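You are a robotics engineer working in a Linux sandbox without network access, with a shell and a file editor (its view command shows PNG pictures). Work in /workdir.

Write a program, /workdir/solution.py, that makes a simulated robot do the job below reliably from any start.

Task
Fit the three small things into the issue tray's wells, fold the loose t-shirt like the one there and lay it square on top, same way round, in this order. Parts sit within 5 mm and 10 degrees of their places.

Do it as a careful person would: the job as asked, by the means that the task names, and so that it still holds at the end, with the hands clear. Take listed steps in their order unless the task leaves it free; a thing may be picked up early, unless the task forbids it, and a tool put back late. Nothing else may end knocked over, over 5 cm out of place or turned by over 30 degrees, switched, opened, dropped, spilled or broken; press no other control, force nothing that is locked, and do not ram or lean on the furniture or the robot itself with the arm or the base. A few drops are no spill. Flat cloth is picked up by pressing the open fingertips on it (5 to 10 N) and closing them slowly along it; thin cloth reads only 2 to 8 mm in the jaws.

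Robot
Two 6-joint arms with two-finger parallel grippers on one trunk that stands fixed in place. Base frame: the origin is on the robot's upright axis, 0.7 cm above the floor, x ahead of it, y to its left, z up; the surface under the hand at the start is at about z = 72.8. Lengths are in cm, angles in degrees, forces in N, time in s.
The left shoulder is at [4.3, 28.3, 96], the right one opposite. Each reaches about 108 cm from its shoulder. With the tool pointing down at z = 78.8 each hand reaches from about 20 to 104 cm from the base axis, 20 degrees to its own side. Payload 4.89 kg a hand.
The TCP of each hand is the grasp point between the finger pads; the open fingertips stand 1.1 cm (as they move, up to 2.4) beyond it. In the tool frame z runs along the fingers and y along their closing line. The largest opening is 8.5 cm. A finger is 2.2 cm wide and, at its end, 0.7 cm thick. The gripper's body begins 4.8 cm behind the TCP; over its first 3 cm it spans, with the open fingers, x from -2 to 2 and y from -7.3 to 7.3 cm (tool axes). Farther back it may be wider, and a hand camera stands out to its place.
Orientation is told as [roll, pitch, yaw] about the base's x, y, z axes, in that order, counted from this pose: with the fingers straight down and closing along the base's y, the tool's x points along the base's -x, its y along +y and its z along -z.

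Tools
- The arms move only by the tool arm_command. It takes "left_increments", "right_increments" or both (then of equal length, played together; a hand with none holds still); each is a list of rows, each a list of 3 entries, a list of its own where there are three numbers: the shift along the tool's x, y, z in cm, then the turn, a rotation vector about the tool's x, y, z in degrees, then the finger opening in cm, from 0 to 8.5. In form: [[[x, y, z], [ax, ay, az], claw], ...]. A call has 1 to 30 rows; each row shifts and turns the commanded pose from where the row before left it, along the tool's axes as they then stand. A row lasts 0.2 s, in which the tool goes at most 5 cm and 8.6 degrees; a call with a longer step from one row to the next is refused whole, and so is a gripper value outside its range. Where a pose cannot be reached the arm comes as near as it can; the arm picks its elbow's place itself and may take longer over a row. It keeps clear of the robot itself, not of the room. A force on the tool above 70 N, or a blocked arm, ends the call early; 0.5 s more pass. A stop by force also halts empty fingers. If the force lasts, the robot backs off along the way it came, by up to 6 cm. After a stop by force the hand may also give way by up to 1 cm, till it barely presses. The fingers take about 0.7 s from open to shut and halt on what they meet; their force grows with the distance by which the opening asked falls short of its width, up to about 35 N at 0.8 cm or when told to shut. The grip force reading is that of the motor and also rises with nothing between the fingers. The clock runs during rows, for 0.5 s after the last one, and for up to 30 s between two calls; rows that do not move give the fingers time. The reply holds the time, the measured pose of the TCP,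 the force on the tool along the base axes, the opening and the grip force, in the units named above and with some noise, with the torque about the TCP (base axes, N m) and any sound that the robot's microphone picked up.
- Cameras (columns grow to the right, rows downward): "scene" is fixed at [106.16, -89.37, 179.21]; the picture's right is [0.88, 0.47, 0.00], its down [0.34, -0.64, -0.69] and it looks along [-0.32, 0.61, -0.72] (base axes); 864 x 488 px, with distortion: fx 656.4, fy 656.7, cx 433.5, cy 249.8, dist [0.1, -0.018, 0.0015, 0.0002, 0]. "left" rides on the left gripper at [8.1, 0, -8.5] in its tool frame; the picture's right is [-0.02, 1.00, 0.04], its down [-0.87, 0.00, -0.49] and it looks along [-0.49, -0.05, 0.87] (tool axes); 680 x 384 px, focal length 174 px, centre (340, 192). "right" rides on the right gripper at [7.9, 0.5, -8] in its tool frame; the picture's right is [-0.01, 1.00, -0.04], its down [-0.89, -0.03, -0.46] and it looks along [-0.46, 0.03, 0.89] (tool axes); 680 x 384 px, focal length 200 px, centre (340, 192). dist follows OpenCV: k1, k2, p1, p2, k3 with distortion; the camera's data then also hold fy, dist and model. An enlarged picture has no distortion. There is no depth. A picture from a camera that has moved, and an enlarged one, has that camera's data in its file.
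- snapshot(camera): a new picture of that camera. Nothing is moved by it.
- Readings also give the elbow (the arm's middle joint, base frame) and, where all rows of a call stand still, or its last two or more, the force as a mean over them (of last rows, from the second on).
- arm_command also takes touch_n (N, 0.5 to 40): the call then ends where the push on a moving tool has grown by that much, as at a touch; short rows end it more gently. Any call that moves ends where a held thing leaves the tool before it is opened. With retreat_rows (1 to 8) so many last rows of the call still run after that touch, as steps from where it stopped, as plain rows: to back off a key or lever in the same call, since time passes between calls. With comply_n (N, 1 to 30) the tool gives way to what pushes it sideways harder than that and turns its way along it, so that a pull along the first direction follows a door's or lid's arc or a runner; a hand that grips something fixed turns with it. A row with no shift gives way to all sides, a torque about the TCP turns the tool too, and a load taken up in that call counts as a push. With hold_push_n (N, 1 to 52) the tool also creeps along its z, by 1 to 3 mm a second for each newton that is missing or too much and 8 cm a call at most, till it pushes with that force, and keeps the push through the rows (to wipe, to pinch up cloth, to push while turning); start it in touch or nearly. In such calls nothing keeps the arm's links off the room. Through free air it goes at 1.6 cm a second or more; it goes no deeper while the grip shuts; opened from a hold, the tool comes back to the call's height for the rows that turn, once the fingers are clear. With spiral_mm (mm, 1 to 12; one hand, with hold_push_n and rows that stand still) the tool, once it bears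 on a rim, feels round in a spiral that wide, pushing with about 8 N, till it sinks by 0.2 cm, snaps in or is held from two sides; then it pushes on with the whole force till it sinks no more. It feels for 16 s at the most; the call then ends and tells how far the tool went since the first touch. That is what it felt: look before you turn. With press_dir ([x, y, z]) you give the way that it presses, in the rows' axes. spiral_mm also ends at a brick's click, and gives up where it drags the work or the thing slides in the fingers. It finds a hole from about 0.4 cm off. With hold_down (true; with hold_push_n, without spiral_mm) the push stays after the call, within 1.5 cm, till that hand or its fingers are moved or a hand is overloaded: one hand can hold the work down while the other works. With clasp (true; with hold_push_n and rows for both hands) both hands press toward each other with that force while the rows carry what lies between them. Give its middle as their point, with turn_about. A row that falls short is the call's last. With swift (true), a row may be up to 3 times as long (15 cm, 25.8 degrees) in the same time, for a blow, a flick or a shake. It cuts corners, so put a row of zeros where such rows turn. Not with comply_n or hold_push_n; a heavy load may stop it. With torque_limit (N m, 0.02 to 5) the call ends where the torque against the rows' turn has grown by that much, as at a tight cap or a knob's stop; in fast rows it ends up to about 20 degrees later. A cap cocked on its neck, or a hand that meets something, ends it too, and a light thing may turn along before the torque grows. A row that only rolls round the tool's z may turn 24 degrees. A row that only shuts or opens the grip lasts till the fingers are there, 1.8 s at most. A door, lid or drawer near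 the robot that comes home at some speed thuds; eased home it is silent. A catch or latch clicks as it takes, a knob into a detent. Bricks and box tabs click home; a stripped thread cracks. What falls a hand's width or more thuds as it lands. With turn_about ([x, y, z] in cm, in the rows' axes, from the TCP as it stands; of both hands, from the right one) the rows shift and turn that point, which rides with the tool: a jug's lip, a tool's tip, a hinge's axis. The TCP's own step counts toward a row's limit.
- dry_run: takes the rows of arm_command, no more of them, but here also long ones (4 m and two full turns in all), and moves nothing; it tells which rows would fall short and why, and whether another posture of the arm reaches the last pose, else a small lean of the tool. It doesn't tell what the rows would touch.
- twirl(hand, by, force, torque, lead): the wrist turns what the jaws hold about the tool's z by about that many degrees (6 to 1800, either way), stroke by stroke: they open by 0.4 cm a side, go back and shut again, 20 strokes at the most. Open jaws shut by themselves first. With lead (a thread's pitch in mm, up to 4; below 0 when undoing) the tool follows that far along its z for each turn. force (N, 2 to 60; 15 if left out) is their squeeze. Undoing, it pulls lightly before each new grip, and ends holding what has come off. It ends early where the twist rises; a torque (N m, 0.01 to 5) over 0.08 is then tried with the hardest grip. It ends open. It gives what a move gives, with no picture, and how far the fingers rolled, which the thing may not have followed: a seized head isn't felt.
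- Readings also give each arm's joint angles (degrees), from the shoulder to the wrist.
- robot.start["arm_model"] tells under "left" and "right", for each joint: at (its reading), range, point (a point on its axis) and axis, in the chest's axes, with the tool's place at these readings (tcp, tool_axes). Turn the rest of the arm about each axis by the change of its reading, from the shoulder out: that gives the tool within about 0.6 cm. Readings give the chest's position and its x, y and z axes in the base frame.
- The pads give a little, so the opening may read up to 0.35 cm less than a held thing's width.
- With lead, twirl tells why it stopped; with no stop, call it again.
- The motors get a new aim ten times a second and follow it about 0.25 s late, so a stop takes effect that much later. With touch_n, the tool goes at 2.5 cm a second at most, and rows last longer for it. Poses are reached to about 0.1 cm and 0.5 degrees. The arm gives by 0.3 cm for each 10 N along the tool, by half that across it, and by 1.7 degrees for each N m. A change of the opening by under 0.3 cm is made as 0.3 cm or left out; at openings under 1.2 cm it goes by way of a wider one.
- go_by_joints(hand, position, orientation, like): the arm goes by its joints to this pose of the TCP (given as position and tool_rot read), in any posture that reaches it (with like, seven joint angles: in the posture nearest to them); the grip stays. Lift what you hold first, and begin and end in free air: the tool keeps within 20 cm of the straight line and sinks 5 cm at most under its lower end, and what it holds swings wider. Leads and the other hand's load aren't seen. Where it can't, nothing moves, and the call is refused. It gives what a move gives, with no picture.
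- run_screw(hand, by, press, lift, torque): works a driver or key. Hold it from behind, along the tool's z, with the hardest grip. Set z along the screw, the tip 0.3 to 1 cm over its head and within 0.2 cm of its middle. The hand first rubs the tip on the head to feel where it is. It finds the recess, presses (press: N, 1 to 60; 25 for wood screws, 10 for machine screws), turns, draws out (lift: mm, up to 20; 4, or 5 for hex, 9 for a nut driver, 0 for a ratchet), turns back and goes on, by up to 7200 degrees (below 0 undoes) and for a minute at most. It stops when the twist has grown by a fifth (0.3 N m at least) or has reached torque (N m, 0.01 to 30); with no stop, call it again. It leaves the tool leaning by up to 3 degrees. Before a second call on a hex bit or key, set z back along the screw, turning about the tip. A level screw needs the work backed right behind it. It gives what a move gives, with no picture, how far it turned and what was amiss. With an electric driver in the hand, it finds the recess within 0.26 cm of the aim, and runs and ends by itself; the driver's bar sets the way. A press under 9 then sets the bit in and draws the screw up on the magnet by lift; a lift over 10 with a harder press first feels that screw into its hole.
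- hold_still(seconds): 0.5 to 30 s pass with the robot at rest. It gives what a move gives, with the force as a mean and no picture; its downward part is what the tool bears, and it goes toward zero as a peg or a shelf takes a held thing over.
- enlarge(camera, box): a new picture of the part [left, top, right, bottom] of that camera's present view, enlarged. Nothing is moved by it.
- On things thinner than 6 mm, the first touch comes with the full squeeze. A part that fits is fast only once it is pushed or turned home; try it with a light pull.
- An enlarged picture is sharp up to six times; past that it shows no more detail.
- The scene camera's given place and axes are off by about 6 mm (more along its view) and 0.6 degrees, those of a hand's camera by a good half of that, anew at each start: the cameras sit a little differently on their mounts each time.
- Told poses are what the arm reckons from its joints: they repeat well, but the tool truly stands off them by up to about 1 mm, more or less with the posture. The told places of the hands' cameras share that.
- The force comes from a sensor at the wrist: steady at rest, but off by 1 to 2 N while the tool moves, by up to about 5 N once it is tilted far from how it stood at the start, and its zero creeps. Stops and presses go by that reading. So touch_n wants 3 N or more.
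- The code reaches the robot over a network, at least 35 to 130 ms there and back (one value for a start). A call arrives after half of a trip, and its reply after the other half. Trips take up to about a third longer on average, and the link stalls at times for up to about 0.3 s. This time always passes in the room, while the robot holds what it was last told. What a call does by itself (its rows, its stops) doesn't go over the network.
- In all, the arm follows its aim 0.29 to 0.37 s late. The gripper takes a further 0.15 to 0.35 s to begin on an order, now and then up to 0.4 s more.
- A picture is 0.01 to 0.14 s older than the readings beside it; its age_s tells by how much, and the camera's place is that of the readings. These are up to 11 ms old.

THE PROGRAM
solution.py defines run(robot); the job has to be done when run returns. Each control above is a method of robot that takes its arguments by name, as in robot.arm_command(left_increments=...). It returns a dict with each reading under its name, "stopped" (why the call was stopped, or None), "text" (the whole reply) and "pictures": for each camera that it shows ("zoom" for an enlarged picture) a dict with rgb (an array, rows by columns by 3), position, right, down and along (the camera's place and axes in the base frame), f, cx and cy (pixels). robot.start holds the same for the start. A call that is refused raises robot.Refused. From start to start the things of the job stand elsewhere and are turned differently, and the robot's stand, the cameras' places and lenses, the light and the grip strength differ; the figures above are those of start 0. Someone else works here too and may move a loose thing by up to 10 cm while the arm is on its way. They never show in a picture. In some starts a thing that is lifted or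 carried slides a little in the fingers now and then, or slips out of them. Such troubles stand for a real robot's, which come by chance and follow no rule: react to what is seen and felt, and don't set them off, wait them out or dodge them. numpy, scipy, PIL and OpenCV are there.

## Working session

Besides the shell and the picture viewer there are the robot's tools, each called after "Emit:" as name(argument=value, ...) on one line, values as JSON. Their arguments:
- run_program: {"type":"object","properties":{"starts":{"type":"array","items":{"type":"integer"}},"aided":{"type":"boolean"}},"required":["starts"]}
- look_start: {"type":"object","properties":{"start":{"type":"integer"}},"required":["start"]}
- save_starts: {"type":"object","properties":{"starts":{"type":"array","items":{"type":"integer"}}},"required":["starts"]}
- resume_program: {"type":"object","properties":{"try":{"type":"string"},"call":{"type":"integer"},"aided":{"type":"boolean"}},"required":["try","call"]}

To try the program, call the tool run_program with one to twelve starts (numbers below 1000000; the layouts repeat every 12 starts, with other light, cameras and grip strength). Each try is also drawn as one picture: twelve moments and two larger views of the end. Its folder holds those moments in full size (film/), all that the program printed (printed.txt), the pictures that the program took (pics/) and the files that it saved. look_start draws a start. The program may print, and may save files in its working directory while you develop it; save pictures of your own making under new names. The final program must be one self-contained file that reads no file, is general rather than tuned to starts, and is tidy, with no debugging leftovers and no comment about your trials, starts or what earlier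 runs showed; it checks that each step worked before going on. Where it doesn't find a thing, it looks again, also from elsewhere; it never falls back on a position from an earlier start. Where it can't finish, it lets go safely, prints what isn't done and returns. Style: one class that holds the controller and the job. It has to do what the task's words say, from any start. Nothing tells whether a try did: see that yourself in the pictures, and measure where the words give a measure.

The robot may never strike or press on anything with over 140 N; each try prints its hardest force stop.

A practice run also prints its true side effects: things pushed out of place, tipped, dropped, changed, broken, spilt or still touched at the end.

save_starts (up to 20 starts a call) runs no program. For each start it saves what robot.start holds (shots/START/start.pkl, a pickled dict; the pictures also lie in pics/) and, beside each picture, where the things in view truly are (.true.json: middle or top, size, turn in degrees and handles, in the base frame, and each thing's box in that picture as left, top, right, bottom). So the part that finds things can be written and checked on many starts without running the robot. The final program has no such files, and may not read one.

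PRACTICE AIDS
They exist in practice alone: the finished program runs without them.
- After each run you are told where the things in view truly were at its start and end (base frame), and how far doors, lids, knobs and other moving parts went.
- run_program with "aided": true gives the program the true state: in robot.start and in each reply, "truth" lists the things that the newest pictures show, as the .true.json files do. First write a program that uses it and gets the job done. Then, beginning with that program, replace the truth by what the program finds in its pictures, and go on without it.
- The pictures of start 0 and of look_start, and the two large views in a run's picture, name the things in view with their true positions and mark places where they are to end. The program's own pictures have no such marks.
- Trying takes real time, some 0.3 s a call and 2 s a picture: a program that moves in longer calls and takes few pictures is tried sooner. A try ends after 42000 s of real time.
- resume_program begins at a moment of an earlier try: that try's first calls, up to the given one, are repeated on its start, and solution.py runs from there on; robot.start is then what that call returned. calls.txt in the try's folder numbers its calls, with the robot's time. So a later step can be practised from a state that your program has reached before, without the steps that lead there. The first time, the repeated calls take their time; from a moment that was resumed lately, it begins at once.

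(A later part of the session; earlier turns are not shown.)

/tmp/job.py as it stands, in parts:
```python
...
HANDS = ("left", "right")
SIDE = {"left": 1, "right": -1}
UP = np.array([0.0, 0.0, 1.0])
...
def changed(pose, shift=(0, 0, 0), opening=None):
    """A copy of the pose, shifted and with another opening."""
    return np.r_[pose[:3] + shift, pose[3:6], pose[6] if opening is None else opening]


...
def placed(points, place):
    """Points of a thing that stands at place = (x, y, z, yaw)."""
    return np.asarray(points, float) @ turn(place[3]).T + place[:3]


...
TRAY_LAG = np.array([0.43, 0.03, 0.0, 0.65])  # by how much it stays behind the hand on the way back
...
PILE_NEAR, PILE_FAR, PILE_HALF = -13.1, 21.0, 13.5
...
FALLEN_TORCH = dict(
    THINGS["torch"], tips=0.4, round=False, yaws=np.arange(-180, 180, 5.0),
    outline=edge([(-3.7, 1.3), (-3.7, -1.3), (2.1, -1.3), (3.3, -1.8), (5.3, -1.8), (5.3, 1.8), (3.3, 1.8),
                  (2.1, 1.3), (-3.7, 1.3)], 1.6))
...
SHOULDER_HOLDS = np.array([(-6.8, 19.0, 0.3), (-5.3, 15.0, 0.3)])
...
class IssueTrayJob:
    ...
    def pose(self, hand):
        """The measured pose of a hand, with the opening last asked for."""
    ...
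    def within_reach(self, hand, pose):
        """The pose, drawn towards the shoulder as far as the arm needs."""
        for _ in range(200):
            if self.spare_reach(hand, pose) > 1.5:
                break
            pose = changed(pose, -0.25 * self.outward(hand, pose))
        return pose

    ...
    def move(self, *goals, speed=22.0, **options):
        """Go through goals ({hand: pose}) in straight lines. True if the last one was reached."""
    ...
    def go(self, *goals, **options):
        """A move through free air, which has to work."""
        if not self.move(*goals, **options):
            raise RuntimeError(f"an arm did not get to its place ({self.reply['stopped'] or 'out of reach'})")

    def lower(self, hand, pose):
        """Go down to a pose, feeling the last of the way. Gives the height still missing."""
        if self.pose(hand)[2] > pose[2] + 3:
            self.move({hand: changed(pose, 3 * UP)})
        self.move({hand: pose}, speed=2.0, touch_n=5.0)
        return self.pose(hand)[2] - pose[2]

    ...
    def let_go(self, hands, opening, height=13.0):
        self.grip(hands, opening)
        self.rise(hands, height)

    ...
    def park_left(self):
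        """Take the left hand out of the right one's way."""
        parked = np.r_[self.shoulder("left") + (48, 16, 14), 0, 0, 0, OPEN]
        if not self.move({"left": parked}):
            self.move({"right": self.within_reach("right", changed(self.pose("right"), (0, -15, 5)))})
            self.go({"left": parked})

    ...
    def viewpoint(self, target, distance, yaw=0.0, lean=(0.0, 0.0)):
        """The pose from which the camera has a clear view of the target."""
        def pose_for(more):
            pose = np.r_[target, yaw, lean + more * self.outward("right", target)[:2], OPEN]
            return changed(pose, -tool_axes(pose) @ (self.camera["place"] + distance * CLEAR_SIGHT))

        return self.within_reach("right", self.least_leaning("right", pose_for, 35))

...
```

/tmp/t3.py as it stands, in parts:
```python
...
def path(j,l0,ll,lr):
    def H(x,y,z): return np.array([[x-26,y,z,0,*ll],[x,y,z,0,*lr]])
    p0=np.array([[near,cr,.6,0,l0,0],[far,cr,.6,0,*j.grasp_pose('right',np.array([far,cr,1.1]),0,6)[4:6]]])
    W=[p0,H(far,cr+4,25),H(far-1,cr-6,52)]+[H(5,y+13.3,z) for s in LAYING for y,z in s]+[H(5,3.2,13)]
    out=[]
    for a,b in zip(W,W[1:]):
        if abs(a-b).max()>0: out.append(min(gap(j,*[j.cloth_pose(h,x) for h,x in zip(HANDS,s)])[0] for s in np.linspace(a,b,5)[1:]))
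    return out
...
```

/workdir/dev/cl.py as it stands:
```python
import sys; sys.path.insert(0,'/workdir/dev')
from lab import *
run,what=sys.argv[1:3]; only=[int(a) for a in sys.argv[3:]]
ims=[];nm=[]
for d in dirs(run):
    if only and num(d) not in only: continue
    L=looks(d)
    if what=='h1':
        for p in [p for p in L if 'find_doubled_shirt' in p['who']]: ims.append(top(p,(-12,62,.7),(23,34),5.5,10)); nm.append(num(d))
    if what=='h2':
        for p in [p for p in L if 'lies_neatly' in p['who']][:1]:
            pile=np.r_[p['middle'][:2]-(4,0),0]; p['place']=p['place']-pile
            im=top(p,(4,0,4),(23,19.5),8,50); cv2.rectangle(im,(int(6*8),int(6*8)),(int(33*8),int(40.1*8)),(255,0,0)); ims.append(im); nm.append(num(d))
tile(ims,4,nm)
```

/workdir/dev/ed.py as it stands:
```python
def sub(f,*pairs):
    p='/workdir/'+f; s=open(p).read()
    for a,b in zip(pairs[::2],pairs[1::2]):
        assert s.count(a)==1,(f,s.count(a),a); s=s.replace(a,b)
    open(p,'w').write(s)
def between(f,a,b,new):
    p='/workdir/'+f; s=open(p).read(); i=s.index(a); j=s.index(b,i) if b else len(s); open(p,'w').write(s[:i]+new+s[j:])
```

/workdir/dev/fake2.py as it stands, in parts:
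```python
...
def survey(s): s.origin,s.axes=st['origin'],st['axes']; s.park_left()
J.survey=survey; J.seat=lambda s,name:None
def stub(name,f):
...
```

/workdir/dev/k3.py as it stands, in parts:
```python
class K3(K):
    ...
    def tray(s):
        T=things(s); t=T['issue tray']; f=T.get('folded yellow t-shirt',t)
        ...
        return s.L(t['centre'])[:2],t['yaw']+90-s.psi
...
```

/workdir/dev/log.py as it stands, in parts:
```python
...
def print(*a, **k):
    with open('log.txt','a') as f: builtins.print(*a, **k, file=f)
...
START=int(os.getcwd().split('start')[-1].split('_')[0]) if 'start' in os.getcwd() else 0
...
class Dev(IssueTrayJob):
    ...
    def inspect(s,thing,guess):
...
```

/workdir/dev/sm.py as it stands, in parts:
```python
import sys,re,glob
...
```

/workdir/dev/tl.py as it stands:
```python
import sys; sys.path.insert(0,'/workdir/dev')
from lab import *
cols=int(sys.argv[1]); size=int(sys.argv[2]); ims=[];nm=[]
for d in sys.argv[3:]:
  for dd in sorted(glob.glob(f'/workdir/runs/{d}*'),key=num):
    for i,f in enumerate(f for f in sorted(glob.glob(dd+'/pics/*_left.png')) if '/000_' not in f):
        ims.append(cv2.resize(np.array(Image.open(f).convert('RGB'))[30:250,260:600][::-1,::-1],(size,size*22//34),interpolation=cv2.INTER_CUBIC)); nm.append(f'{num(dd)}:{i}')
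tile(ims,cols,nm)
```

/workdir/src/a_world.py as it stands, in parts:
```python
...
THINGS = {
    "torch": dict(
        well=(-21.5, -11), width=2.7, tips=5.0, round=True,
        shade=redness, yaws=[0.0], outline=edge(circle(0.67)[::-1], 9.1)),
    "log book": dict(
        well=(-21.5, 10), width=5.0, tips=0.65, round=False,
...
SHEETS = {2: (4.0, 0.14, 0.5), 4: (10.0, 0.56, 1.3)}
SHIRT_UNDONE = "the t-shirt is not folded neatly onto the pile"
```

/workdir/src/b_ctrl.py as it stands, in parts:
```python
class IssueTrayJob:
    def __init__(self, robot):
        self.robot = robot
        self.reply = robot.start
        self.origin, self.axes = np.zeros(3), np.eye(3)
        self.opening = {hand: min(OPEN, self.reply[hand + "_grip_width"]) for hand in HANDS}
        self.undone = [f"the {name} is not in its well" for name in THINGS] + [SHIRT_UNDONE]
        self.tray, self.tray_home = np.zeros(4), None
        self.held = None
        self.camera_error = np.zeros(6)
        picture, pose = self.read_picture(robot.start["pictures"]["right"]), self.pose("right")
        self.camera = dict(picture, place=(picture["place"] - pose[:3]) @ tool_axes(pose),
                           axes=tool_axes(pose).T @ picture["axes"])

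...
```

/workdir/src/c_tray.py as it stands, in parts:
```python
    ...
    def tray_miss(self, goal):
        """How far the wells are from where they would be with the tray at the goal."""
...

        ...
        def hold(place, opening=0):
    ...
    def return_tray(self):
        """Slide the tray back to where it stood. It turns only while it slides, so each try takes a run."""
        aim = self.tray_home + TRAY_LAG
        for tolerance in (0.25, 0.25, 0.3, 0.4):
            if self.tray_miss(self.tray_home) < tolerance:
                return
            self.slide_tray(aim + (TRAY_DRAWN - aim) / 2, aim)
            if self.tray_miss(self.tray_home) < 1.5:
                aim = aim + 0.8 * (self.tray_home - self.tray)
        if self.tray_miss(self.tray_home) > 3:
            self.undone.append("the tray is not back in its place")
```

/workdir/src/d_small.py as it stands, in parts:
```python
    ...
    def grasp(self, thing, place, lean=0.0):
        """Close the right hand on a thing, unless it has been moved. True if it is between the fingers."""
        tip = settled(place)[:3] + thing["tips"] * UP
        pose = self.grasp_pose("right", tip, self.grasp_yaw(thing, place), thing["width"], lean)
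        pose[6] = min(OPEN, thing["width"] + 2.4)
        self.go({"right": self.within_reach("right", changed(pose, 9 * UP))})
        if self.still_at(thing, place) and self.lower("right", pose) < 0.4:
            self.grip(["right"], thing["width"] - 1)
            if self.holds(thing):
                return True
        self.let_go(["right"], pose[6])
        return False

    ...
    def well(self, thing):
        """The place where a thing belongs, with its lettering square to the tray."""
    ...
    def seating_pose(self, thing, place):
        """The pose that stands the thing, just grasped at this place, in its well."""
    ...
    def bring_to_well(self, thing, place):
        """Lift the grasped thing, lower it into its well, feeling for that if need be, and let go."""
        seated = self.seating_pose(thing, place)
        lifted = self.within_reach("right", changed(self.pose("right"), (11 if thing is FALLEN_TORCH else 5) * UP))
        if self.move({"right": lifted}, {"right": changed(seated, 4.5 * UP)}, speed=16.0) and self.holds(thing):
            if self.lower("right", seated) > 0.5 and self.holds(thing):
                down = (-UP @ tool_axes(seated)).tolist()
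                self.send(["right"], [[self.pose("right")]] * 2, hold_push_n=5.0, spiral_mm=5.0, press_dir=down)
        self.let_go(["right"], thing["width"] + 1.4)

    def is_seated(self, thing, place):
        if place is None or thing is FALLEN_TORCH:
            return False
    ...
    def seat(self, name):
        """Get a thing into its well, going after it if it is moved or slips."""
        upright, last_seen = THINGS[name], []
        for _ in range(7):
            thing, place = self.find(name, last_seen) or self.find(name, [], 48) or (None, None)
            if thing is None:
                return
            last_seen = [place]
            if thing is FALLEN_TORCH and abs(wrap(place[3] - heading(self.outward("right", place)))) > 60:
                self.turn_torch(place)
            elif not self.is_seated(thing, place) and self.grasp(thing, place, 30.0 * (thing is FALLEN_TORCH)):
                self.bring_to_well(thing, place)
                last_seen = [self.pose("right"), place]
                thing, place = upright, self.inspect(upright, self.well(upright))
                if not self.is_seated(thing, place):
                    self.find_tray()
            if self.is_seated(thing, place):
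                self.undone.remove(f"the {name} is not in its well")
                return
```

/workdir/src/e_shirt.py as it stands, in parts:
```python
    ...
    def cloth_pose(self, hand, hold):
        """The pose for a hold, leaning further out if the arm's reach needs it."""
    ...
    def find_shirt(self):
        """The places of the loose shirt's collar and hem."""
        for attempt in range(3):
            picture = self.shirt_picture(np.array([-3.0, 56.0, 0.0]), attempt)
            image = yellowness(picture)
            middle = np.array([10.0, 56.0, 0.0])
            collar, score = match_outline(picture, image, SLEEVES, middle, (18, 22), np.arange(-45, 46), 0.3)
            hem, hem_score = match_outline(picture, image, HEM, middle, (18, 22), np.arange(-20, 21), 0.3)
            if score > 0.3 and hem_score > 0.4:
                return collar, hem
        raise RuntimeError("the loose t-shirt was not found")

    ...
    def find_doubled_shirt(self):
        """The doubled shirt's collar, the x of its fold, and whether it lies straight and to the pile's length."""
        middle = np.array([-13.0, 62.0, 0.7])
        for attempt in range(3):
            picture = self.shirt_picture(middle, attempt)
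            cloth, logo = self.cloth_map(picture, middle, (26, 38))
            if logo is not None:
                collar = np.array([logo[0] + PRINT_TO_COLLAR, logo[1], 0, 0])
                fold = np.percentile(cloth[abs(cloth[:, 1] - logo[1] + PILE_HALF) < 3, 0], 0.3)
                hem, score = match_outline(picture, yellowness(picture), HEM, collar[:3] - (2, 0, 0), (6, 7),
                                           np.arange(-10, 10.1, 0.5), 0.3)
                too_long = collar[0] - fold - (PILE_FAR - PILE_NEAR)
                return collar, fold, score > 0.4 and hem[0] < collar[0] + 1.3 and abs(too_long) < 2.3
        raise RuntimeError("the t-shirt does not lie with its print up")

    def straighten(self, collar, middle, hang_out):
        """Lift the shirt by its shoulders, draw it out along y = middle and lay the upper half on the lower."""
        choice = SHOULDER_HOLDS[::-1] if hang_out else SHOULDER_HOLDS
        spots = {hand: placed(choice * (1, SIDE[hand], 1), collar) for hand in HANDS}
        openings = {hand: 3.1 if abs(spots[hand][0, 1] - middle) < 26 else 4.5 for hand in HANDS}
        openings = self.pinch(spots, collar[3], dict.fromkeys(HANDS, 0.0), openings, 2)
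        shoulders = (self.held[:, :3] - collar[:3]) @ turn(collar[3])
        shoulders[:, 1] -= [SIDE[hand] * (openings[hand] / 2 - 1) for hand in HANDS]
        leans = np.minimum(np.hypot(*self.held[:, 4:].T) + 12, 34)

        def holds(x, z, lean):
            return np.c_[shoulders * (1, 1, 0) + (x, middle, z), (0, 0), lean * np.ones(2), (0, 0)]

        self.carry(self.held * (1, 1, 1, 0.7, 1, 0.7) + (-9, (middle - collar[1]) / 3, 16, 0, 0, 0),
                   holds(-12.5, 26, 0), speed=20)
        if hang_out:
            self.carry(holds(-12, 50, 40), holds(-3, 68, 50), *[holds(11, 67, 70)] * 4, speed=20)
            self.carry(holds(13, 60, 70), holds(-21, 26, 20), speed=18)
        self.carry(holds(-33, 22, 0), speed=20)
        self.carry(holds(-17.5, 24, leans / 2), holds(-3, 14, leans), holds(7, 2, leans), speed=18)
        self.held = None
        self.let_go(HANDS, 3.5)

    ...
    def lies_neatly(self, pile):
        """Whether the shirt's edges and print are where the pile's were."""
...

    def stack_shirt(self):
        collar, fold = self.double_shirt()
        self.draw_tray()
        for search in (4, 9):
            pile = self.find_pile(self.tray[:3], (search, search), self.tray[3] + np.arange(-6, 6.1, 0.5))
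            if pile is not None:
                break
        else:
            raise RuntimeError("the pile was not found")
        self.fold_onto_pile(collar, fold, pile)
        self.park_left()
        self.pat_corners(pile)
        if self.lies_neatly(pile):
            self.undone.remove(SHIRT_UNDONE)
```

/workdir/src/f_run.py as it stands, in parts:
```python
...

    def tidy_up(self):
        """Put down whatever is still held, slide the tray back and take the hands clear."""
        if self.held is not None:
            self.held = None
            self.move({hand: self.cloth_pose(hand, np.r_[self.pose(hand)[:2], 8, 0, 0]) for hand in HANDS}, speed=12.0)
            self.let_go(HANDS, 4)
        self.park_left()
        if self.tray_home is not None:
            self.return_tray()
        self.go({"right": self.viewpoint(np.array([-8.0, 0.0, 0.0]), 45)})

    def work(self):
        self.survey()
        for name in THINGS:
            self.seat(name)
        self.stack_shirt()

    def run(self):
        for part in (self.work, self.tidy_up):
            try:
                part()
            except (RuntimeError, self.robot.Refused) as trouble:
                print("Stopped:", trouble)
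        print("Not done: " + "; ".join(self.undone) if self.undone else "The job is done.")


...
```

View /workdir/pics/o.png

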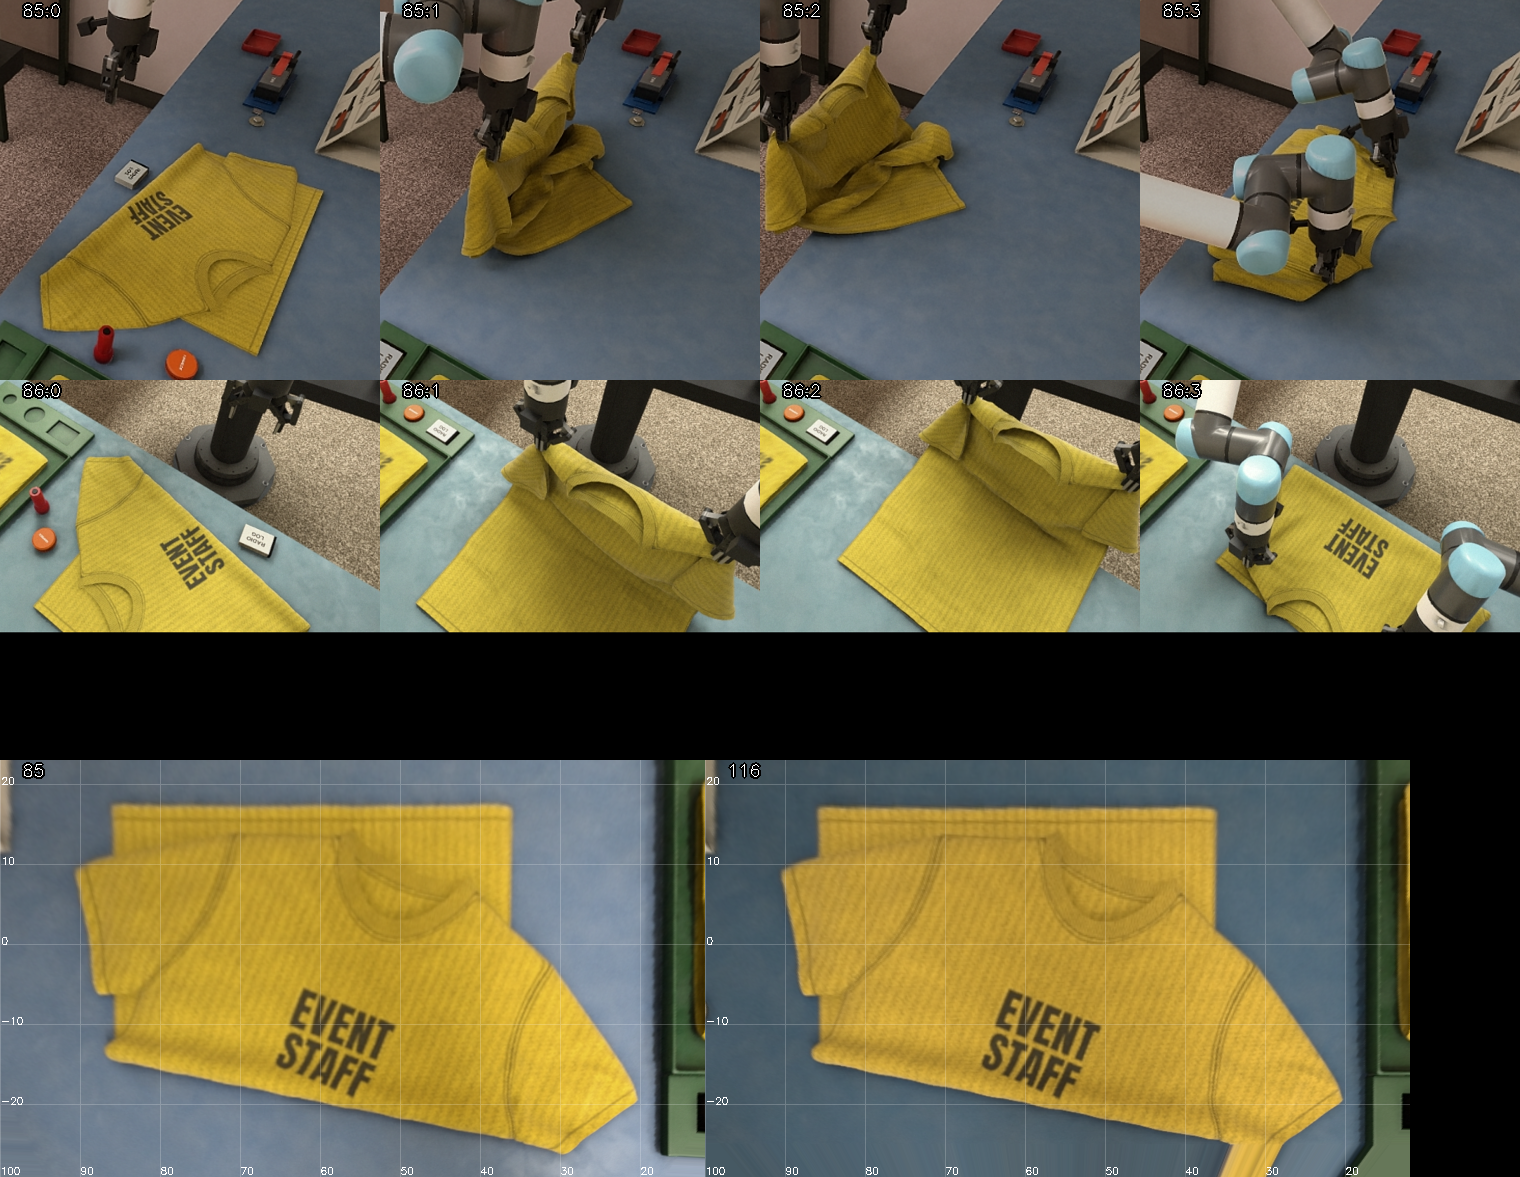

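```bash
cd /workdir; python3 - <<'E'
import sys; sys.path.insert(0,'dev')
from ed import *
sub('src/e_shirt.py',
'''        choice = SHOULDER_HOLDS[::-1] if hang_out else SHOULDER_HOLDS
        spots = {hand: placed(choice * (1, SIDE[hand], 1), collar) for hand in HANDS}
''','''        spots = {hand: placed(SHOULDER_HOLDS * (1, SIDE[hand], 1), collar) for hand in HANDS}
''',
'''the x of its fold, and whether it lies straight and to the pile's length."""''','''the x of its fold, and whether its hem lies flat under the shoulders."""''',
'''                too_long = collar[0] - fold - (PILE_FAR - PILE_NEAR)
                return collar, fold, score > 0.4 and hem[0] < collar[0] + 1.3 and abs(too_long) < 2.3
''','''                return collar, fold, score > 0.4 and hem[0] < collar[0] + 1.5
''',
'''        for attempt in range(3):
            self.straighten(collar, hem[1] + 0.5, hang_out=attempt > 0)
            self.park_left()
            collar, fold, straight = self.find_doubled_shirt()
            if straight:
''','''        for hang_out in (False, True, True):
            self.straighten(collar, hem[1] + 0.5, hang_out)
            self.park_left()
            collar, fold, flat = self.find_doubled_shirt()
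            if (flat or hang_out) and abs(collar[0] - fold - (PILE_FAR - PILE_NEAR)) < 2.5:
''')
sub('src/d_small.py',
'''        seated = self.seating_pose(thing, place)
        lifted = self.within_reach("right", changed(self.pose("right"), (11 if thing is FALLEN_TORCH else 5) * UP))
''','''        picked, seated = self.pose("right"), self.seating_pose(thing, place)
        lifted = self.within_reach("right", changed(picked, (11 if thing is FALLEN_TORCH else 5) * UP))
''',
'''press_dir=down)
''','''press_dir=down)
        elif self.holds(thing):
            self.move({"right": lifted}, speed=16.0)
            self.lower("right", picked)
''')
sub('src/c_tray.py','''        aim = self.tray_home + TRAY_LAG
''','''        if self.tray_home is None:
            return
        aim = self.tray_home + TRAY_LAG
''')
between('src/f_run.py','    def tidy_up','    def work','''    def put_shirt_down(self):
        """Lower the shirt and let go of it, if it is still held."""
        if self.held is not None:
            holds = {hand: np.r_[self.pose(hand)[:2], 8, hold[3:]] for hand, hold in zip(HANDS, self.held)}
            self.held = None
            self.move({hand: self.cloth_pose(hand, holds[hand]) for hand in HANDS}, speed=12.0)
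            self.let_go(HANDS, 4)

    def stand_clear(self):
        self.go({"right": self.viewpoint(np.array([-8.0, 0.0, 0.0]), 45)})

''')
sub('src/f_run.py','(self.work, self.tidy_up)','(self.work, self.put_shirt_down, self.park_left, self.return_tray, self.stand_clear)')
E
cat src/f_run.py
cat > dev/c5.py <<'E'
FORCE={'n':int(START in(108,114))}
old=Dev.find_doubled_shirt
def fd(s):
    r=old(s)
    if FORCE['n']: FORCE['n']-=1; return *r[:2],False
    return r
Dev.find_doubled_shirt=fd
E
```

```text
    # ------------------------------------------------------------------ the job

    def put_shirt_down(self):
        """Lower the shirt and let go of it, if it is still held."""
        if self.held is not None:
            holds = {hand: np.r_[self.pose(hand)[:2], 8, hold[3:]] for hand, hold in zip(HANDS, self.held)}
            self.held = None
            self.move({hand: self.cloth_pose(hand, holds[hand]) for hand in HANDS}, speed=12.0)
            self.let_go(HANDS, 4)

    def stand_clear(self):
        self.go({"right": self.viewpoint(np.array([-8.0, 0.0, 0.0]), 45)})

    def work(self):
        self.survey()
        for name in THINGS:
            self.seat(name)
        self.stack_shirt()

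    def run(self):
        for part in (self.work, self.put_shirt_down, self.park_left, self.return_tray, self.stand_clear):
            try:
                part()
            except (RuntimeError, self.robot.Refused) as trouble:
                print("Stopped:", trouble)
        print("Not done: " + "; ".join(self.undone) if self.undone else "The job is done.")


def run(robot):
    IssueTrayJob(robot).run()
```

```bash
cd /workdir; python3 - <<'E'
import sys; sys.path.insert(0,'dev')
from ed import *
between('src/f_run.py','    def stand_clear','        print("Not done','''    def check_wells(self):
        """See that what was seated still is, which leaves the right hand clear over the tray."""
        for name, thing in THINGS.items():
            if name in self.done and not self.is_seated(thing, self.inspect(thing, self.well(thing))):
                self.done.remove(name)

    def work(self):
        self.survey()
        self.done = [name for name in THINGS if self.seat(name)]
        if len(self.done) == len(THINGS) and self.stack_shirt():
            self.done.append("t-shirt")

    def run(self):
        for part in (self.work, self.put_shirt_down, self.park_left, self.return_tray, self.check_wells):
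            try:
                part()
            except (RuntimeError, self.robot.Refused) as trouble:
                print("Stopped:", trouble)
        undone = [f"the {name} is not in its well" for name in THINGS if name not in self.done]
        if "t-shirt" not in self.done:
            undone.append("the t-shirt is not folded neatly onto the pile")
        if self.tray_home is not None and self.tray_miss(self.tray_home) > 3:
            undone.append("the tray is not back in its place")
''')
sub('src/f_run.py','"; ".join(self.undone) if self.undone else','"; ".join(undone) if undone else')
sub('src/c_tray.py','''        if self.tray_miss(self.tray_home) > 3:
            self.undone.append("the tray is not back in its place")
''','')
sub('src/b_ctrl.py','''        self.undone = [f"the {name} is not in its well" for name in THINGS] + [SHIRT_UNDONE]
''','''        self.done = []
''')
sub('src/a_world.py','SHIRT_UNDONE = "the t-shirt is not folded neatly onto the pile"\n','')
sub('src/e_shirt.py','''        if self.lies_neatly(pile):
            self.undone.remove(SHIRT_UNDONE)
''','''        return self.lies_neatly(pile)
''','''    def stack_shirt(self):
''','''    def stack_shirt(self):
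        """Fold the shirt onto the pile. True if it lies neatly there."""
''')
sub('src/d_small.py','''                self.undone.remove(f"the {name} is not in its well")
                return
''','''                return True
        return False
''','''            if thing is None:
                return
''','''            if thing is None:
                break
''','going after it if it is moved or slips."""','going after it if it is moved or slips. True if it sits there."""')
E
dev/mk.sh dev/log.py dev/c5.py; python3 dev/fake2.py 5; sed -i 's/J.seat=lambda s,name:None/J.seat=lambda s,name:True/' dev/fake2.py; python3 dev/fake2.py 5; tail -3 /tmp/fake/x_start5/log.txt | cut -c1-200
```

```text
5 t 8.0
(44.5, 'elbow', 'elbow', [-37.0, 68.0, 31.0])
5 t 496.0
(4.9, 'cam', 'elbow', [-23.0, 11.0, 49.0])
#139 [5s t=496.0] inspect>look>go n=4 | r [-17.4, 1.7, 17.7, -2.1, -0.4, -12.0] F[0.0, 0.0, 0.0] w8.5
INSPECT earpiece case  None true [ -2.23  23.88   0.01 -88.13   0.  ]
Not done: the torch is not in its well; the log book is not in its well; the earpiece case is not in its well; the t-shirt is not folded neatly onto the pile
```

Emit:
run_program(starts=[113,118,109,108,114,115,111,84,85,89,91,93], aided=true)

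```text
start 113: the program ran to its end; ended at 272 s after 162 calls; force stops 0; side effects: none; picture: runs/023_start113/film.png
truly, at the start (base frame, cm): log book middle [65.9, 7.2, 74.6], turned -101.0 degrees; earpiece case middle [82.2, -30.7, 74.9], turned -97.0 degrees; torch middle [89.7, -25.3, 78.3], turned -100.0 degrees; yellow t-shirt middle [85.1, 3.6, 74.2], its own corners (two of the hem, then the upper outer ends) [[110.1, 28.0, 73.9], [102.6, -21.2, 73.9], [67.2, -30.8, 74.0], [104.1, 30.8, 74.0]], the middle of its top edge [97.0, -7.1, 74.3], 61% lying open; issue tray middle [80.8, -54.5, 74.8], turned -99.0 degrees; folded yellow t-shirt middle [85.4, -55.2, 75.0]
truly, at the end (base frame, cm): log book middle [61.1, -41.4, 75.2], turned -99.0 degrees; earpiece case middle [59.4, -52.4, 75.5], turned -98.0 degrees; torch middle [57.9, -62.2, 78.9], turned -99.0 degrees; yellow t-shirt middle [83.3, -55.4, 77.2], its own corners (two of the hem, then the upper outer ends) [[98.7, -58.2, 76.2], [99.5, -63.7, 76.2], [78.2, -61.9, 77.4], [88.5, -59.3, 76.2]], the middle of its top edge [100.2, -56.8, 77.4], 28% lying open; issue tray middle [80.8, -54.5, 74.8], turned -99.0 degrees; folded yellow t-shirt middle [85.4, -55.2, 75.0]

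start 118: the program ran to its end; ended at 272 s after 157 calls; force stops 0; side effects: none; picture: runs/023_start118/film.png
truly, at the start (base frame, cm): log book middle [67.1, 31.0, 73.8], turned -67.0 degrees; earpiece case middle [91.8, -23.4, 74.1], turned -97.0 degrees; torch middle [92.1, -15.6, 77.5], turned -111.0 degrees; yellow t-shirt middle [85.5, 12.1, 73.3], its own corners (two of the hem, then the upper outer ends) [[108.2, 38.7, 73.0], [105.2, -11.0, 73.0], [70.8, -23.7, 73.2], [102.0, 40.9, 73.2]], the middle of its top edge [98.3, 2.6, 73.5], 61% lying open; issue tray middle [86.4, -46.1, 74.0], turned -94.0 degrees; folded yellow t-shirt middle [91.0, -46.4, 74.2]
truly, at the end (base frame, cm): log book middle [65.7, -35.0, 74.4], turned -93.0 degrees; earpiece case middle [65.0, -46.0, 74.7], turned -92.0 degrees; torch middle [64.5, -56.0, 78.1], turned -112.0 degrees; yellow t-shirt middle [89.2, -46.9, 76.8], its own corners (two of the hem, then the upper outer ends) [[105.3, -48.9, 75.4], [105.6, -50.5, 75.4], [87.9, -52.5, 77.9], [93.2, -48.3, 75.3]], the middle of its top edge [105.4, -46.3, 76.6], 24% lying open; issue tray middle [86.6, -46.2, 74.0], turned -93.0 degrees; folded yellow t-shirt middle [91.3, -46.4, 74.2]

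start 109: the program ran to its end; ended at 266 s after 157 calls; force stops 0; side effects: none; picture: runs/023_start109/film.png
truly, at the start (base frame, cm): log book middle [65.4, 26.2, 75.1], turned -97.0 degrees; earpiece case middle [93.4, -15.5, 75.4], turned -85.0 degrees; torch middle [80.3, -20.1, 78.8], turned -106.0 degrees; yellow t-shirt middle [84.3, 16.3, 74.7], its own corners (two of the hem, then the upper outer ends) [[106.5, 43.3, 74.4], [104.5, -6.4, 74.4], [70.4, -19.9, 74.5], [100.2, 45.5, 74.5]], the middle of its top edge [97.3, 7.1, 74.8], 61% lying open; issue tray middle [86.6, -41.9, 75.3], turned -92.0 degrees; folded yellow t-shirt middle [91.2, -42.1, 75.5]
truly, at the end (base frame, cm): log book middle [65.3, -31.2, 75.7], turned -92.0 degrees; earpiece case middle [65.0, -42.4, 76.0], turned -95.0 degrees; torch middle [64.6, -52.3, 79.4], turned -106.0 degrees; yellow t-shirt middle [89.9, -42.2, 77.8], its own corners (two of the hem, then the upper outer ends) [[105.4, -42.7, 76.7], [104.1, -49.5, 76.7], [91.0, -42.9, 78.5], [96.6, -46.7, 76.6]], the middle of its top edge [106.5, -43.6, 77.6], 27% lying open; issue tray middle [86.5, -42.0, 75.3], turned -92.0 degrees; folded yellow t-shirt middle [91.1, -42.2, 75.5]

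start 108: the program ran to its end; ended at 286 s after 171 calls; force stops 0; side effects: none; picture: runs/023_start108/film.png
truly, at the start (base frame, cm): log book middle [69.2, 30.0, 73.7], turned -82.0 degrees; earpiece case middle [94.9, -23.9, 74.0], turned -130.0 degrees; torch middle [85.1, -25.2, 77.5], turned -109.0 degrees; yellow t-shirt middle [86.3, 11.0, 73.3], its own corners (two of the hem, then the upper outer ends) [[110.0, 36.6, 73.0], [105.1, -12.9, 73.0], [70.3, -24.4, 73.1], [103.9, 39.1, 73.1]], the middle of its top edge [98.7, 1.0, 73.4], 61% lying open; issue tray middle [85.1, -47.3, 73.9], turned -96.0 degrees; folded yellow t-shirt middle [89.7, -47.7, 74.2]
truly, at the end (base frame, cm): log book middle [64.6, -35.3, 74.3], turned -96.0 degrees; earpiece case middle [63.5, -46.3, 74.6], turned -95.0 degrees; torch middle [62.7, -56.2, 78.1], turned -109.0 degrees; yellow t-shirt middle [88.2, -47.5, 76.4], its own corners (two of the hem, then the upper outer ends) [[106.9, -43.9, 75.2], [102.8, -51.0, 75.4], [90.1, -42.8, 76.9], [88.7, -49.3, 75.3]], the middle of its top edge [104.6, -49.5, 76.3], 28% lying open; issue tray middle [85.1, -47.2, 73.9], turned -95.0 degrees; folded yellow t-shirt middle [89.7, -47.7, 74.1]

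start 114: the program ran to its end; ended at 301 s after 166 calls; force stops 0; side effects: none; picture: runs/023_start114/film.png
truly, at the start (base frame, cm): log book middle [66.4, 18.5, 73.7], turned -77.0 degrees; earpiece case middle [87.8, -23.5, 74.0], turned -66.0 degrees; torch middle [93.2, -14.6, 77.4], turned -78.0 degrees; yellow t-shirt middle [85.9, 11.2, 73.2], its own corners (two of the hem, then the upper outer ends) [[108.6, 37.7, 72.9], [105.7, -11.9, 72.9], [71.3, -24.8, 73.0], [102.4, 40.0, 73.0]], the middle of its top edge [98.7, 1.6, 73.4], 61% lying open; issue tray middle [87.0, -47.1, 73.9], turned -93.0 degrees; new speaker middle [88.4, 56.6, 73.4], turned -77.0 degrees
truly, at the end (base frame, cm): log book middle [66.0, -35.9, 74.3], turned -94.0 degrees; earpiece case middle [65.1, -46.8, 74.6], turned -92.0 degrees; torch middle [64.5, -56.8, 78.0], turned -78.0 degrees; yellow t-shirt middle [88.1, -46.9, 76.6], its own corners (two of the hem, then the upper outer ends) [[98.8, -52.5, 75.2], [100.5, -50.8, 76.3], [93.3, -41.5, 76.8], [93.8, -50.8, 75.2]], the middle of its top edge [105.9, -48.1, 75.3], 26% lying open; issue tray middle [86.8, -47.3, 73.9], turned -94.0 degrees; folded yellow t-shirt middle [91.4, -47.6, 74.1]

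start 115: the program ran to its end; ended at 232 s after 148 calls; force stops 0; side effects: none; picture: runs/023_start115/film.png
truly, at the start (base frame, cm): log book middle [69.7, 28.1, 75.2], turned -89.0 degrees; earpiece case middle [92.0, -15.0, 75.5], turned -90.0 degrees; torch middle [85.8, -22.8, 79.0], turned -71.0 degrees; yellow t-shirt middle [85.8, 12.8, 74.8], its own corners (two of the hem, then the upper outer ends) [[108.4, 39.4, 74.5], [105.6, -10.3, 74.5], [71.3, -23.2, 74.6], [102.2, 41.6, 74.6]], the middle of its top edge [98.6, 3.3, 74.9], 61% lying open; issue tray middle [87.0, -45.5, 75.4], turned -93.0 degrees; folded yellow t-shirt middle [91.6, -45.7, 75.7]
truly, at the end (base frame, cm): log book middle [65.9, -34.3, 75.8], turned -93.0 degrees; earpiece case middle [65.4, -45.2, 76.1], turned -91.0 degrees; torch middle [64.8, -55.3, 79.6], turned -70.0 degrees; yellow t-shirt middle [90.0, -46.0, 77.9], its own corners (two of the hem, then the upper outer ends) [[105.7, -45.8, 76.8], [106.6, -51.8, 76.8], [93.3, -37.9, 78.2], [95.4, -52.3, 76.7]], the middle of its top edge [104.5, -46.6, 77.8], 24% lying open; issue tray middle [86.9, -45.5, 75.4], turned -93.0 degrees; folded yellow t-shirt middle [91.5, -45.8, 75.7]

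start 111: the program ran to its end; ended at 278 s after 157 calls; force stops 0; side effects: none; picture: runs/023_start111/film.png
truly, at the start (base frame, cm): log book middle [70.0, 30.8, 74.4], turned -92.0 degrees; earpiece case middle [93.0, -20.7, 74.7], turned -58.0 degrees; torch middle [85.4, -22.4, 78.1], turned -106.0 degrees; yellow t-shirt middle [86.6, 10.9, 73.9], its own corners (two of the hem, then the upper outer ends) [[109.6, 37.2, 73.7], [106.1, -12.4, 73.7], [71.6, -24.8, 73.8], [103.4, 39.5, 73.8]], the middle of its top edge [99.3, 1.2, 74.1], 61% lying open; issue tray middle [87.0, -47.4, 74.6], turned -94.0 degrees
truly, at the end (base frame, cm): log book middle [66.2, -35.8, 75.0], turned -94.0 degrees; earpiece case middle [65.4, -46.7, 75.3], turned -96.0 degrees; torch middle [64.7, -56.7, 78.7], turned -111.0 degrees; yellow t-shirt middle [90.2, -47.1, 76.8], its own corners (two of the hem, then the upper outer ends) [[105.9, -48.4, 76.0], [106.2, -52.5, 75.9], [94.0, -41.3, 76.7], [96.3, -52.4, 75.9]], the middle of its top edge [106.9, -48.5, 77.0], 27% lying open; issue tray middle [87.0, -47.3, 74.6], turned -94.0 degrees; folded yellow t-shirt middle [91.6, -47.6, 74.8]; new speaker middle [80.2, 53.2, 74.1], turned -141.0 degrees

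start 84: the program ran to its end; ended at 258 s after 158 calls; force stops 0; side effects: none; picture: runs/023_start84/film.png
truly, at the start (base frame, cm): log book middle [69.2, 30.0, 73.7], turned -82.0 degrees; earpiece case middle [94.9, -23.9, 74.0], turned -130.0 degrees; torch middle [85.1, -25.2, 77.5], turned -109.0 degrees; yellow t-shirt middle [86.3, 11.0, 73.3], its own corners (two of the hem, then the upper outer ends) [[110.0, 36.6, 73.0], [105.1, -12.9, 73.0], [70.3, -24.4, 73.1], [103.9, 39.1, 73.1]], the middle of its top edge [98.7, 1.0, 73.4], 61% lying open; issue tray middle [85.1, -47.3, 73.9], turned -96.0 degrees
truly, at the end (base frame, cm): log book middle [64.4, -35.1, 74.3], turned -95.0 degrees; earpiece case middle [63.6, -46.2, 74.6], turned -94.0 degrees; torch middle [62.8, -56.0, 78.1], turned -109.0 degrees; yellow t-shirt middle [88.1, -47.4, 76.4], its own corners (two of the hem, then the upper outer ends) [[103.4, -50.3, 75.3], [104.6, -52.1, 75.3], [90.6, -40.9, 76.6], [94.0, -52.8, 75.2]], the middle of its top edge [105.0, -50.2, 75.8], 26% lying open; issue tray middle [85.0, -47.0, 73.9], turned -95.0 degrees; folded yellow t-shirt middle [89.6, -47.4, 74.2]

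start 85: the program ran to its end; ended at 234 s after 148 calls; force stops 0; side effects: none; picture: runs/023_start85/film.png
truly, at the start (base frame, cm): log book middle [65.4, 26.2, 75.1], turned -97.0 degrees; earpiece case middle [93.4, -15.5, 75.4], turned -85.0 degrees; torch middle [80.3, -20.1, 78.8], turned -106.0 degrees; yellow t-shirt middle [84.3, 16.3, 74.7], its own corners (two of the hem, then the upper outer ends) [[106.5, 43.3, 74.4], [104.5, -6.4, 74.4], [70.4, -19.9, 74.5], [100.2, 45.5, 74.5]], the middle of its top edge [97.3, 7.1, 74.8], 61% lying open
truly, at the end (base frame, cm): log book middle [65.4, -31.2, 75.7], turned -92.0 degrees; earpiece case middle [65.1, -42.1, 76.0], turned -93.0 degrees; torch middle [64.8, -52.1, 79.4], turned -105.0 degrees; yellow t-shirt middle [90.0, -41.7, 77.8], its own corners (two of the hem, then the upper outer ends) [[106.7, -43.3, 76.7], [105.8, -46.2, 76.7], [93.2, -35.3, 78.7], [95.8, -45.6, 76.6]], the middle of its top edge [106.2, -42.9, 77.9], 25% lying open; issue tray middle [86.6, -41.9, 75.3], turned -92.0 degrees; folded yellow t-shirt middle [91.2, -42.0, 75.5]

start 89: the program ran to its end; ended at 270 s after 168 calls; force stops 0; side effects: none; picture: runs/023_start89/film.png
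truly, at the start (base frame, cm): log book middle [65.9, 7.2, 74.6], turned -101.0 degrees; earpiece case middle [82.2, -30.7, 74.9], turned -97.0 degrees; torch middle [89.7, -25.3, 78.3], turned -100.0 degrees; yellow t-shirt middle [85.1, 3.6, 74.2], its own corners (two of the hem, then the upper outer ends) [[110.1, 28.0, 73.9], [102.6, -21.2, 73.9], [67.2, -30.8, 74.0], [104.1, 30.8, 74.0]], the middle of its top edge [97.0, -7.1, 74.3], 61% lying open; issue tray middle [80.8, -54.5, 74.8], turned -99.0 degrees
truly, at the end (base frame, cm): log book middle [60.8, -41.4, 75.2], turned -99.0 degrees; earpiece case middle [59.2, -52.3, 75.5], turned -98.0 degrees; torch middle [57.6, -62.1, 78.9], turned -95.0 degrees; yellow t-shirt middle [84.2, -54.9, 77.0], its own corners (two of the hem, then the upper outer ends) [[97.9, -58.8, 76.1], [99.7, -61.3, 76.2], [87.3, -48.6, 77.0], [90.1, -61.1, 76.1]], the middle of its top edge [101.1, -59.0, 76.3], 28% lying open; issue tray middle [80.6, -54.6, 74.8], turned -99.0 degrees; folded yellow t-shirt middle [85.2, -55.3, 75.0]

start 91: the program ran to its end; ended at 253 s after 157 calls; force stops 0; side effects: none; picture: runs/023_start91/film.png
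truly, at the start (base frame, cm): log book middle [69.7, 28.1, 75.2], turned -89.0 degrees; earpiece case middle [92.0, -15.0, 75.5], turned -90.0 degrees; torch middle [85.8, -22.8, 79.0], turned -71.0 degrees; yellow t-shirt middle [85.8, 12.7, 74.8], its own corners (two of the hem, then the upper outer ends) [[108.4, 39.4, 74.5], [105.6, -10.3, 74.5], [71.3, -23.2, 74.6], [102.2, 41.6, 74.6]], the middle of its top edge [98.6, 3.3, 74.9], 61% lying open; issue tray middle [87.0, -45.5, 75.4], turned -93.0 degrees; folded yellow t-shirt middle [91.6, -45.8, 75.7]
truly, at the end (base frame, cm): log book middle [66.0, -34.0, 75.8], turned -94.0 degrees; earpiece case middle [65.7, -45.3, 76.1], turned -90.0 degrees; torch middle [65.1, -55.1, 79.6], turned -71.0 degrees; yellow t-shirt middle [90.2, -45.5, 77.6], its own corners (two of the hem, then the upper outer ends) [[104.7, -47.4, 76.8], [106.9, -51.5, 76.8], [94.2, -39.0, 77.6], [96.3, -52.2, 76.8]], the middle of its top edge [107.6, -46.8, 76.9], 28% lying open; issue tray middle [87.1, -45.3, 75.4], turned -93.0 degrees; folded yellow t-shirt middle [91.7, -45.5, 75.6]

start 93: the program ran to its end; ended at 234 s after 148 calls; force stops 0; side effects: none; picture: runs/023_start93/film.png
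truly, at the start (base frame, cm): log book middle [69.5, 24.8, 74.1], turned -126.0 degrees; earpiece case middle [94.9, -26.3, 74.4], turned -85.0 degrees; torch middle [85.6, -25.4, 77.8], turned -62.0 degrees; yellow t-shirt middle [87.0, 9.9, 73.6], its own corners (two of the hem, then the upper outer ends) [[111.1, 35.2, 73.3], [105.4, -14.3, 73.3], [70.4, -25.2, 73.4], [105.0, 37.7, 73.4]], the middle of its top edge [99.2, -0.3, 73.8], 61% lying open; issue tray middle [84.8, -48.4, 74.3], turned -97.0 degrees; folded yellow t-shirt middle [89.4, -48.9, 74.5]; new speaker middle [88.8, 48.5, 73.8], turned -50.0 degrees
truly, at the end (base frame, cm): log book middle [64.6, -35.9, 74.7], turned -96.0 degrees; earpiece case middle [63.5, -46.9, 75.0], turned -96.0 degrees; torch middle [62.3, -56.8, 78.4], turned -62.0 degrees; yellow t-shirt middle [87.7, -48.7, 76.8], its own corners (two of the hem, then the upper outer ends) [[102.5, -51.5, 75.6], [104.1, -55.4, 75.6], [91.3, -43.0, 77.4], [93.4, -53.8, 75.6]], the middle of its top edge [104.7, -50.9, 76.5], 26% lying open; issue tray middle [84.9, -48.2, 74.3], turned -96.0 degrees; folded yellow t-shirt middle [89.5, -48.7, 74.5]
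```

```bash
cd /workdir; python3 dev/sm.py 023 | cut -c1-200; python3 dev/tl.py 4 380 023; cp pics/o.png pics/o2.png; python3 dev/cl.py 023 h2
```

```text
84 STOP P:l0.23/r0.36 c:l0.2/r0.36 c:l0.2/r0.32 D(6.2,61.9,-27.8) P:l0.76/r0.85 c:l0.72/r0.76 True top 6.0,
85 P:l0.33/r0.35 D(6.0,62.1,-27.8) P:l0.73/r1.03 c:l0.68/r0.92 True top 7.3,
89 STOP P:l0.33/r0.39 D(5.6,62.5,-29.0) P:l0.84/r0.81 c:l0.75/r0.72 c:l0.72/r0.72 True top 5.3,
91 P:l0.33/r0.4 D(6.3,62.1,-28.8) P:l0.75/r0.75 c:l0.72/r0.72 True top 5.8,
93 P:l0.31/r0.36 D(6.1,62.1,-28.2) P:l0.65/r1.09 c:l0.57/r0.99 c:l0.52/r0.99 True top 6.1,
108 P:l0.32/r0.35 D(5.9,62.3,-28.4) P:l0.56/r0.32 P:l0.49 c:l0.24/r0.32 D(7.8,61.6,-26.2) P:l0.66/r0.73 c:l0.63/r0.66 c:l0.59/r0.66 True top 7.2,
109 P:l0.32/r0.4 c:l0.32/r0.35 D(6.3,62.3,-28.2) P:l0.77/r0.8 c:l0.64/r0.67 True top 6.5,
111 P:l0.23/r0.33 D(6.1,61.8,-28.6) P:l0.68/r0.72 c:l0.64/r0.68 c:l0.6/r0.68 True top 5.7,
113 P:l1.17/r0.97 STOP P:l0.29/r0.4 c:l0.24/r0.35 D(6.8,62.3,-27.6) P:l0.79/r0.68 c:l0.73/r0.64 c:l0.68/r0.64 c:l0.64/r0.64 c:l0.68/r0.64 False top 7.0,
114 P:l0.2/r0.35 c:l0.16/r0.35 D(6.0,61.9,-28.0) P:l0.31/r0.39 D(7.5,61.9,-27.2)BAD P:l0.66/r0.74 c:l0.59/r0.7 True top 6.7,
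115 P:l0.28/r0.45 c:l0.28/r0.38 D(5.6,62.5,-27.8) P:l0.84/r0.84 c:l0.73/r0.73 True top 7.1,
118 P:l0.24/r0.45 c:l0.24/r0.38 D(6.3,61.3,-28.0) P:l0.66/r0.66 c:l0.63/r0.63 c:l0.59/r0.63 True top 6.8,
```

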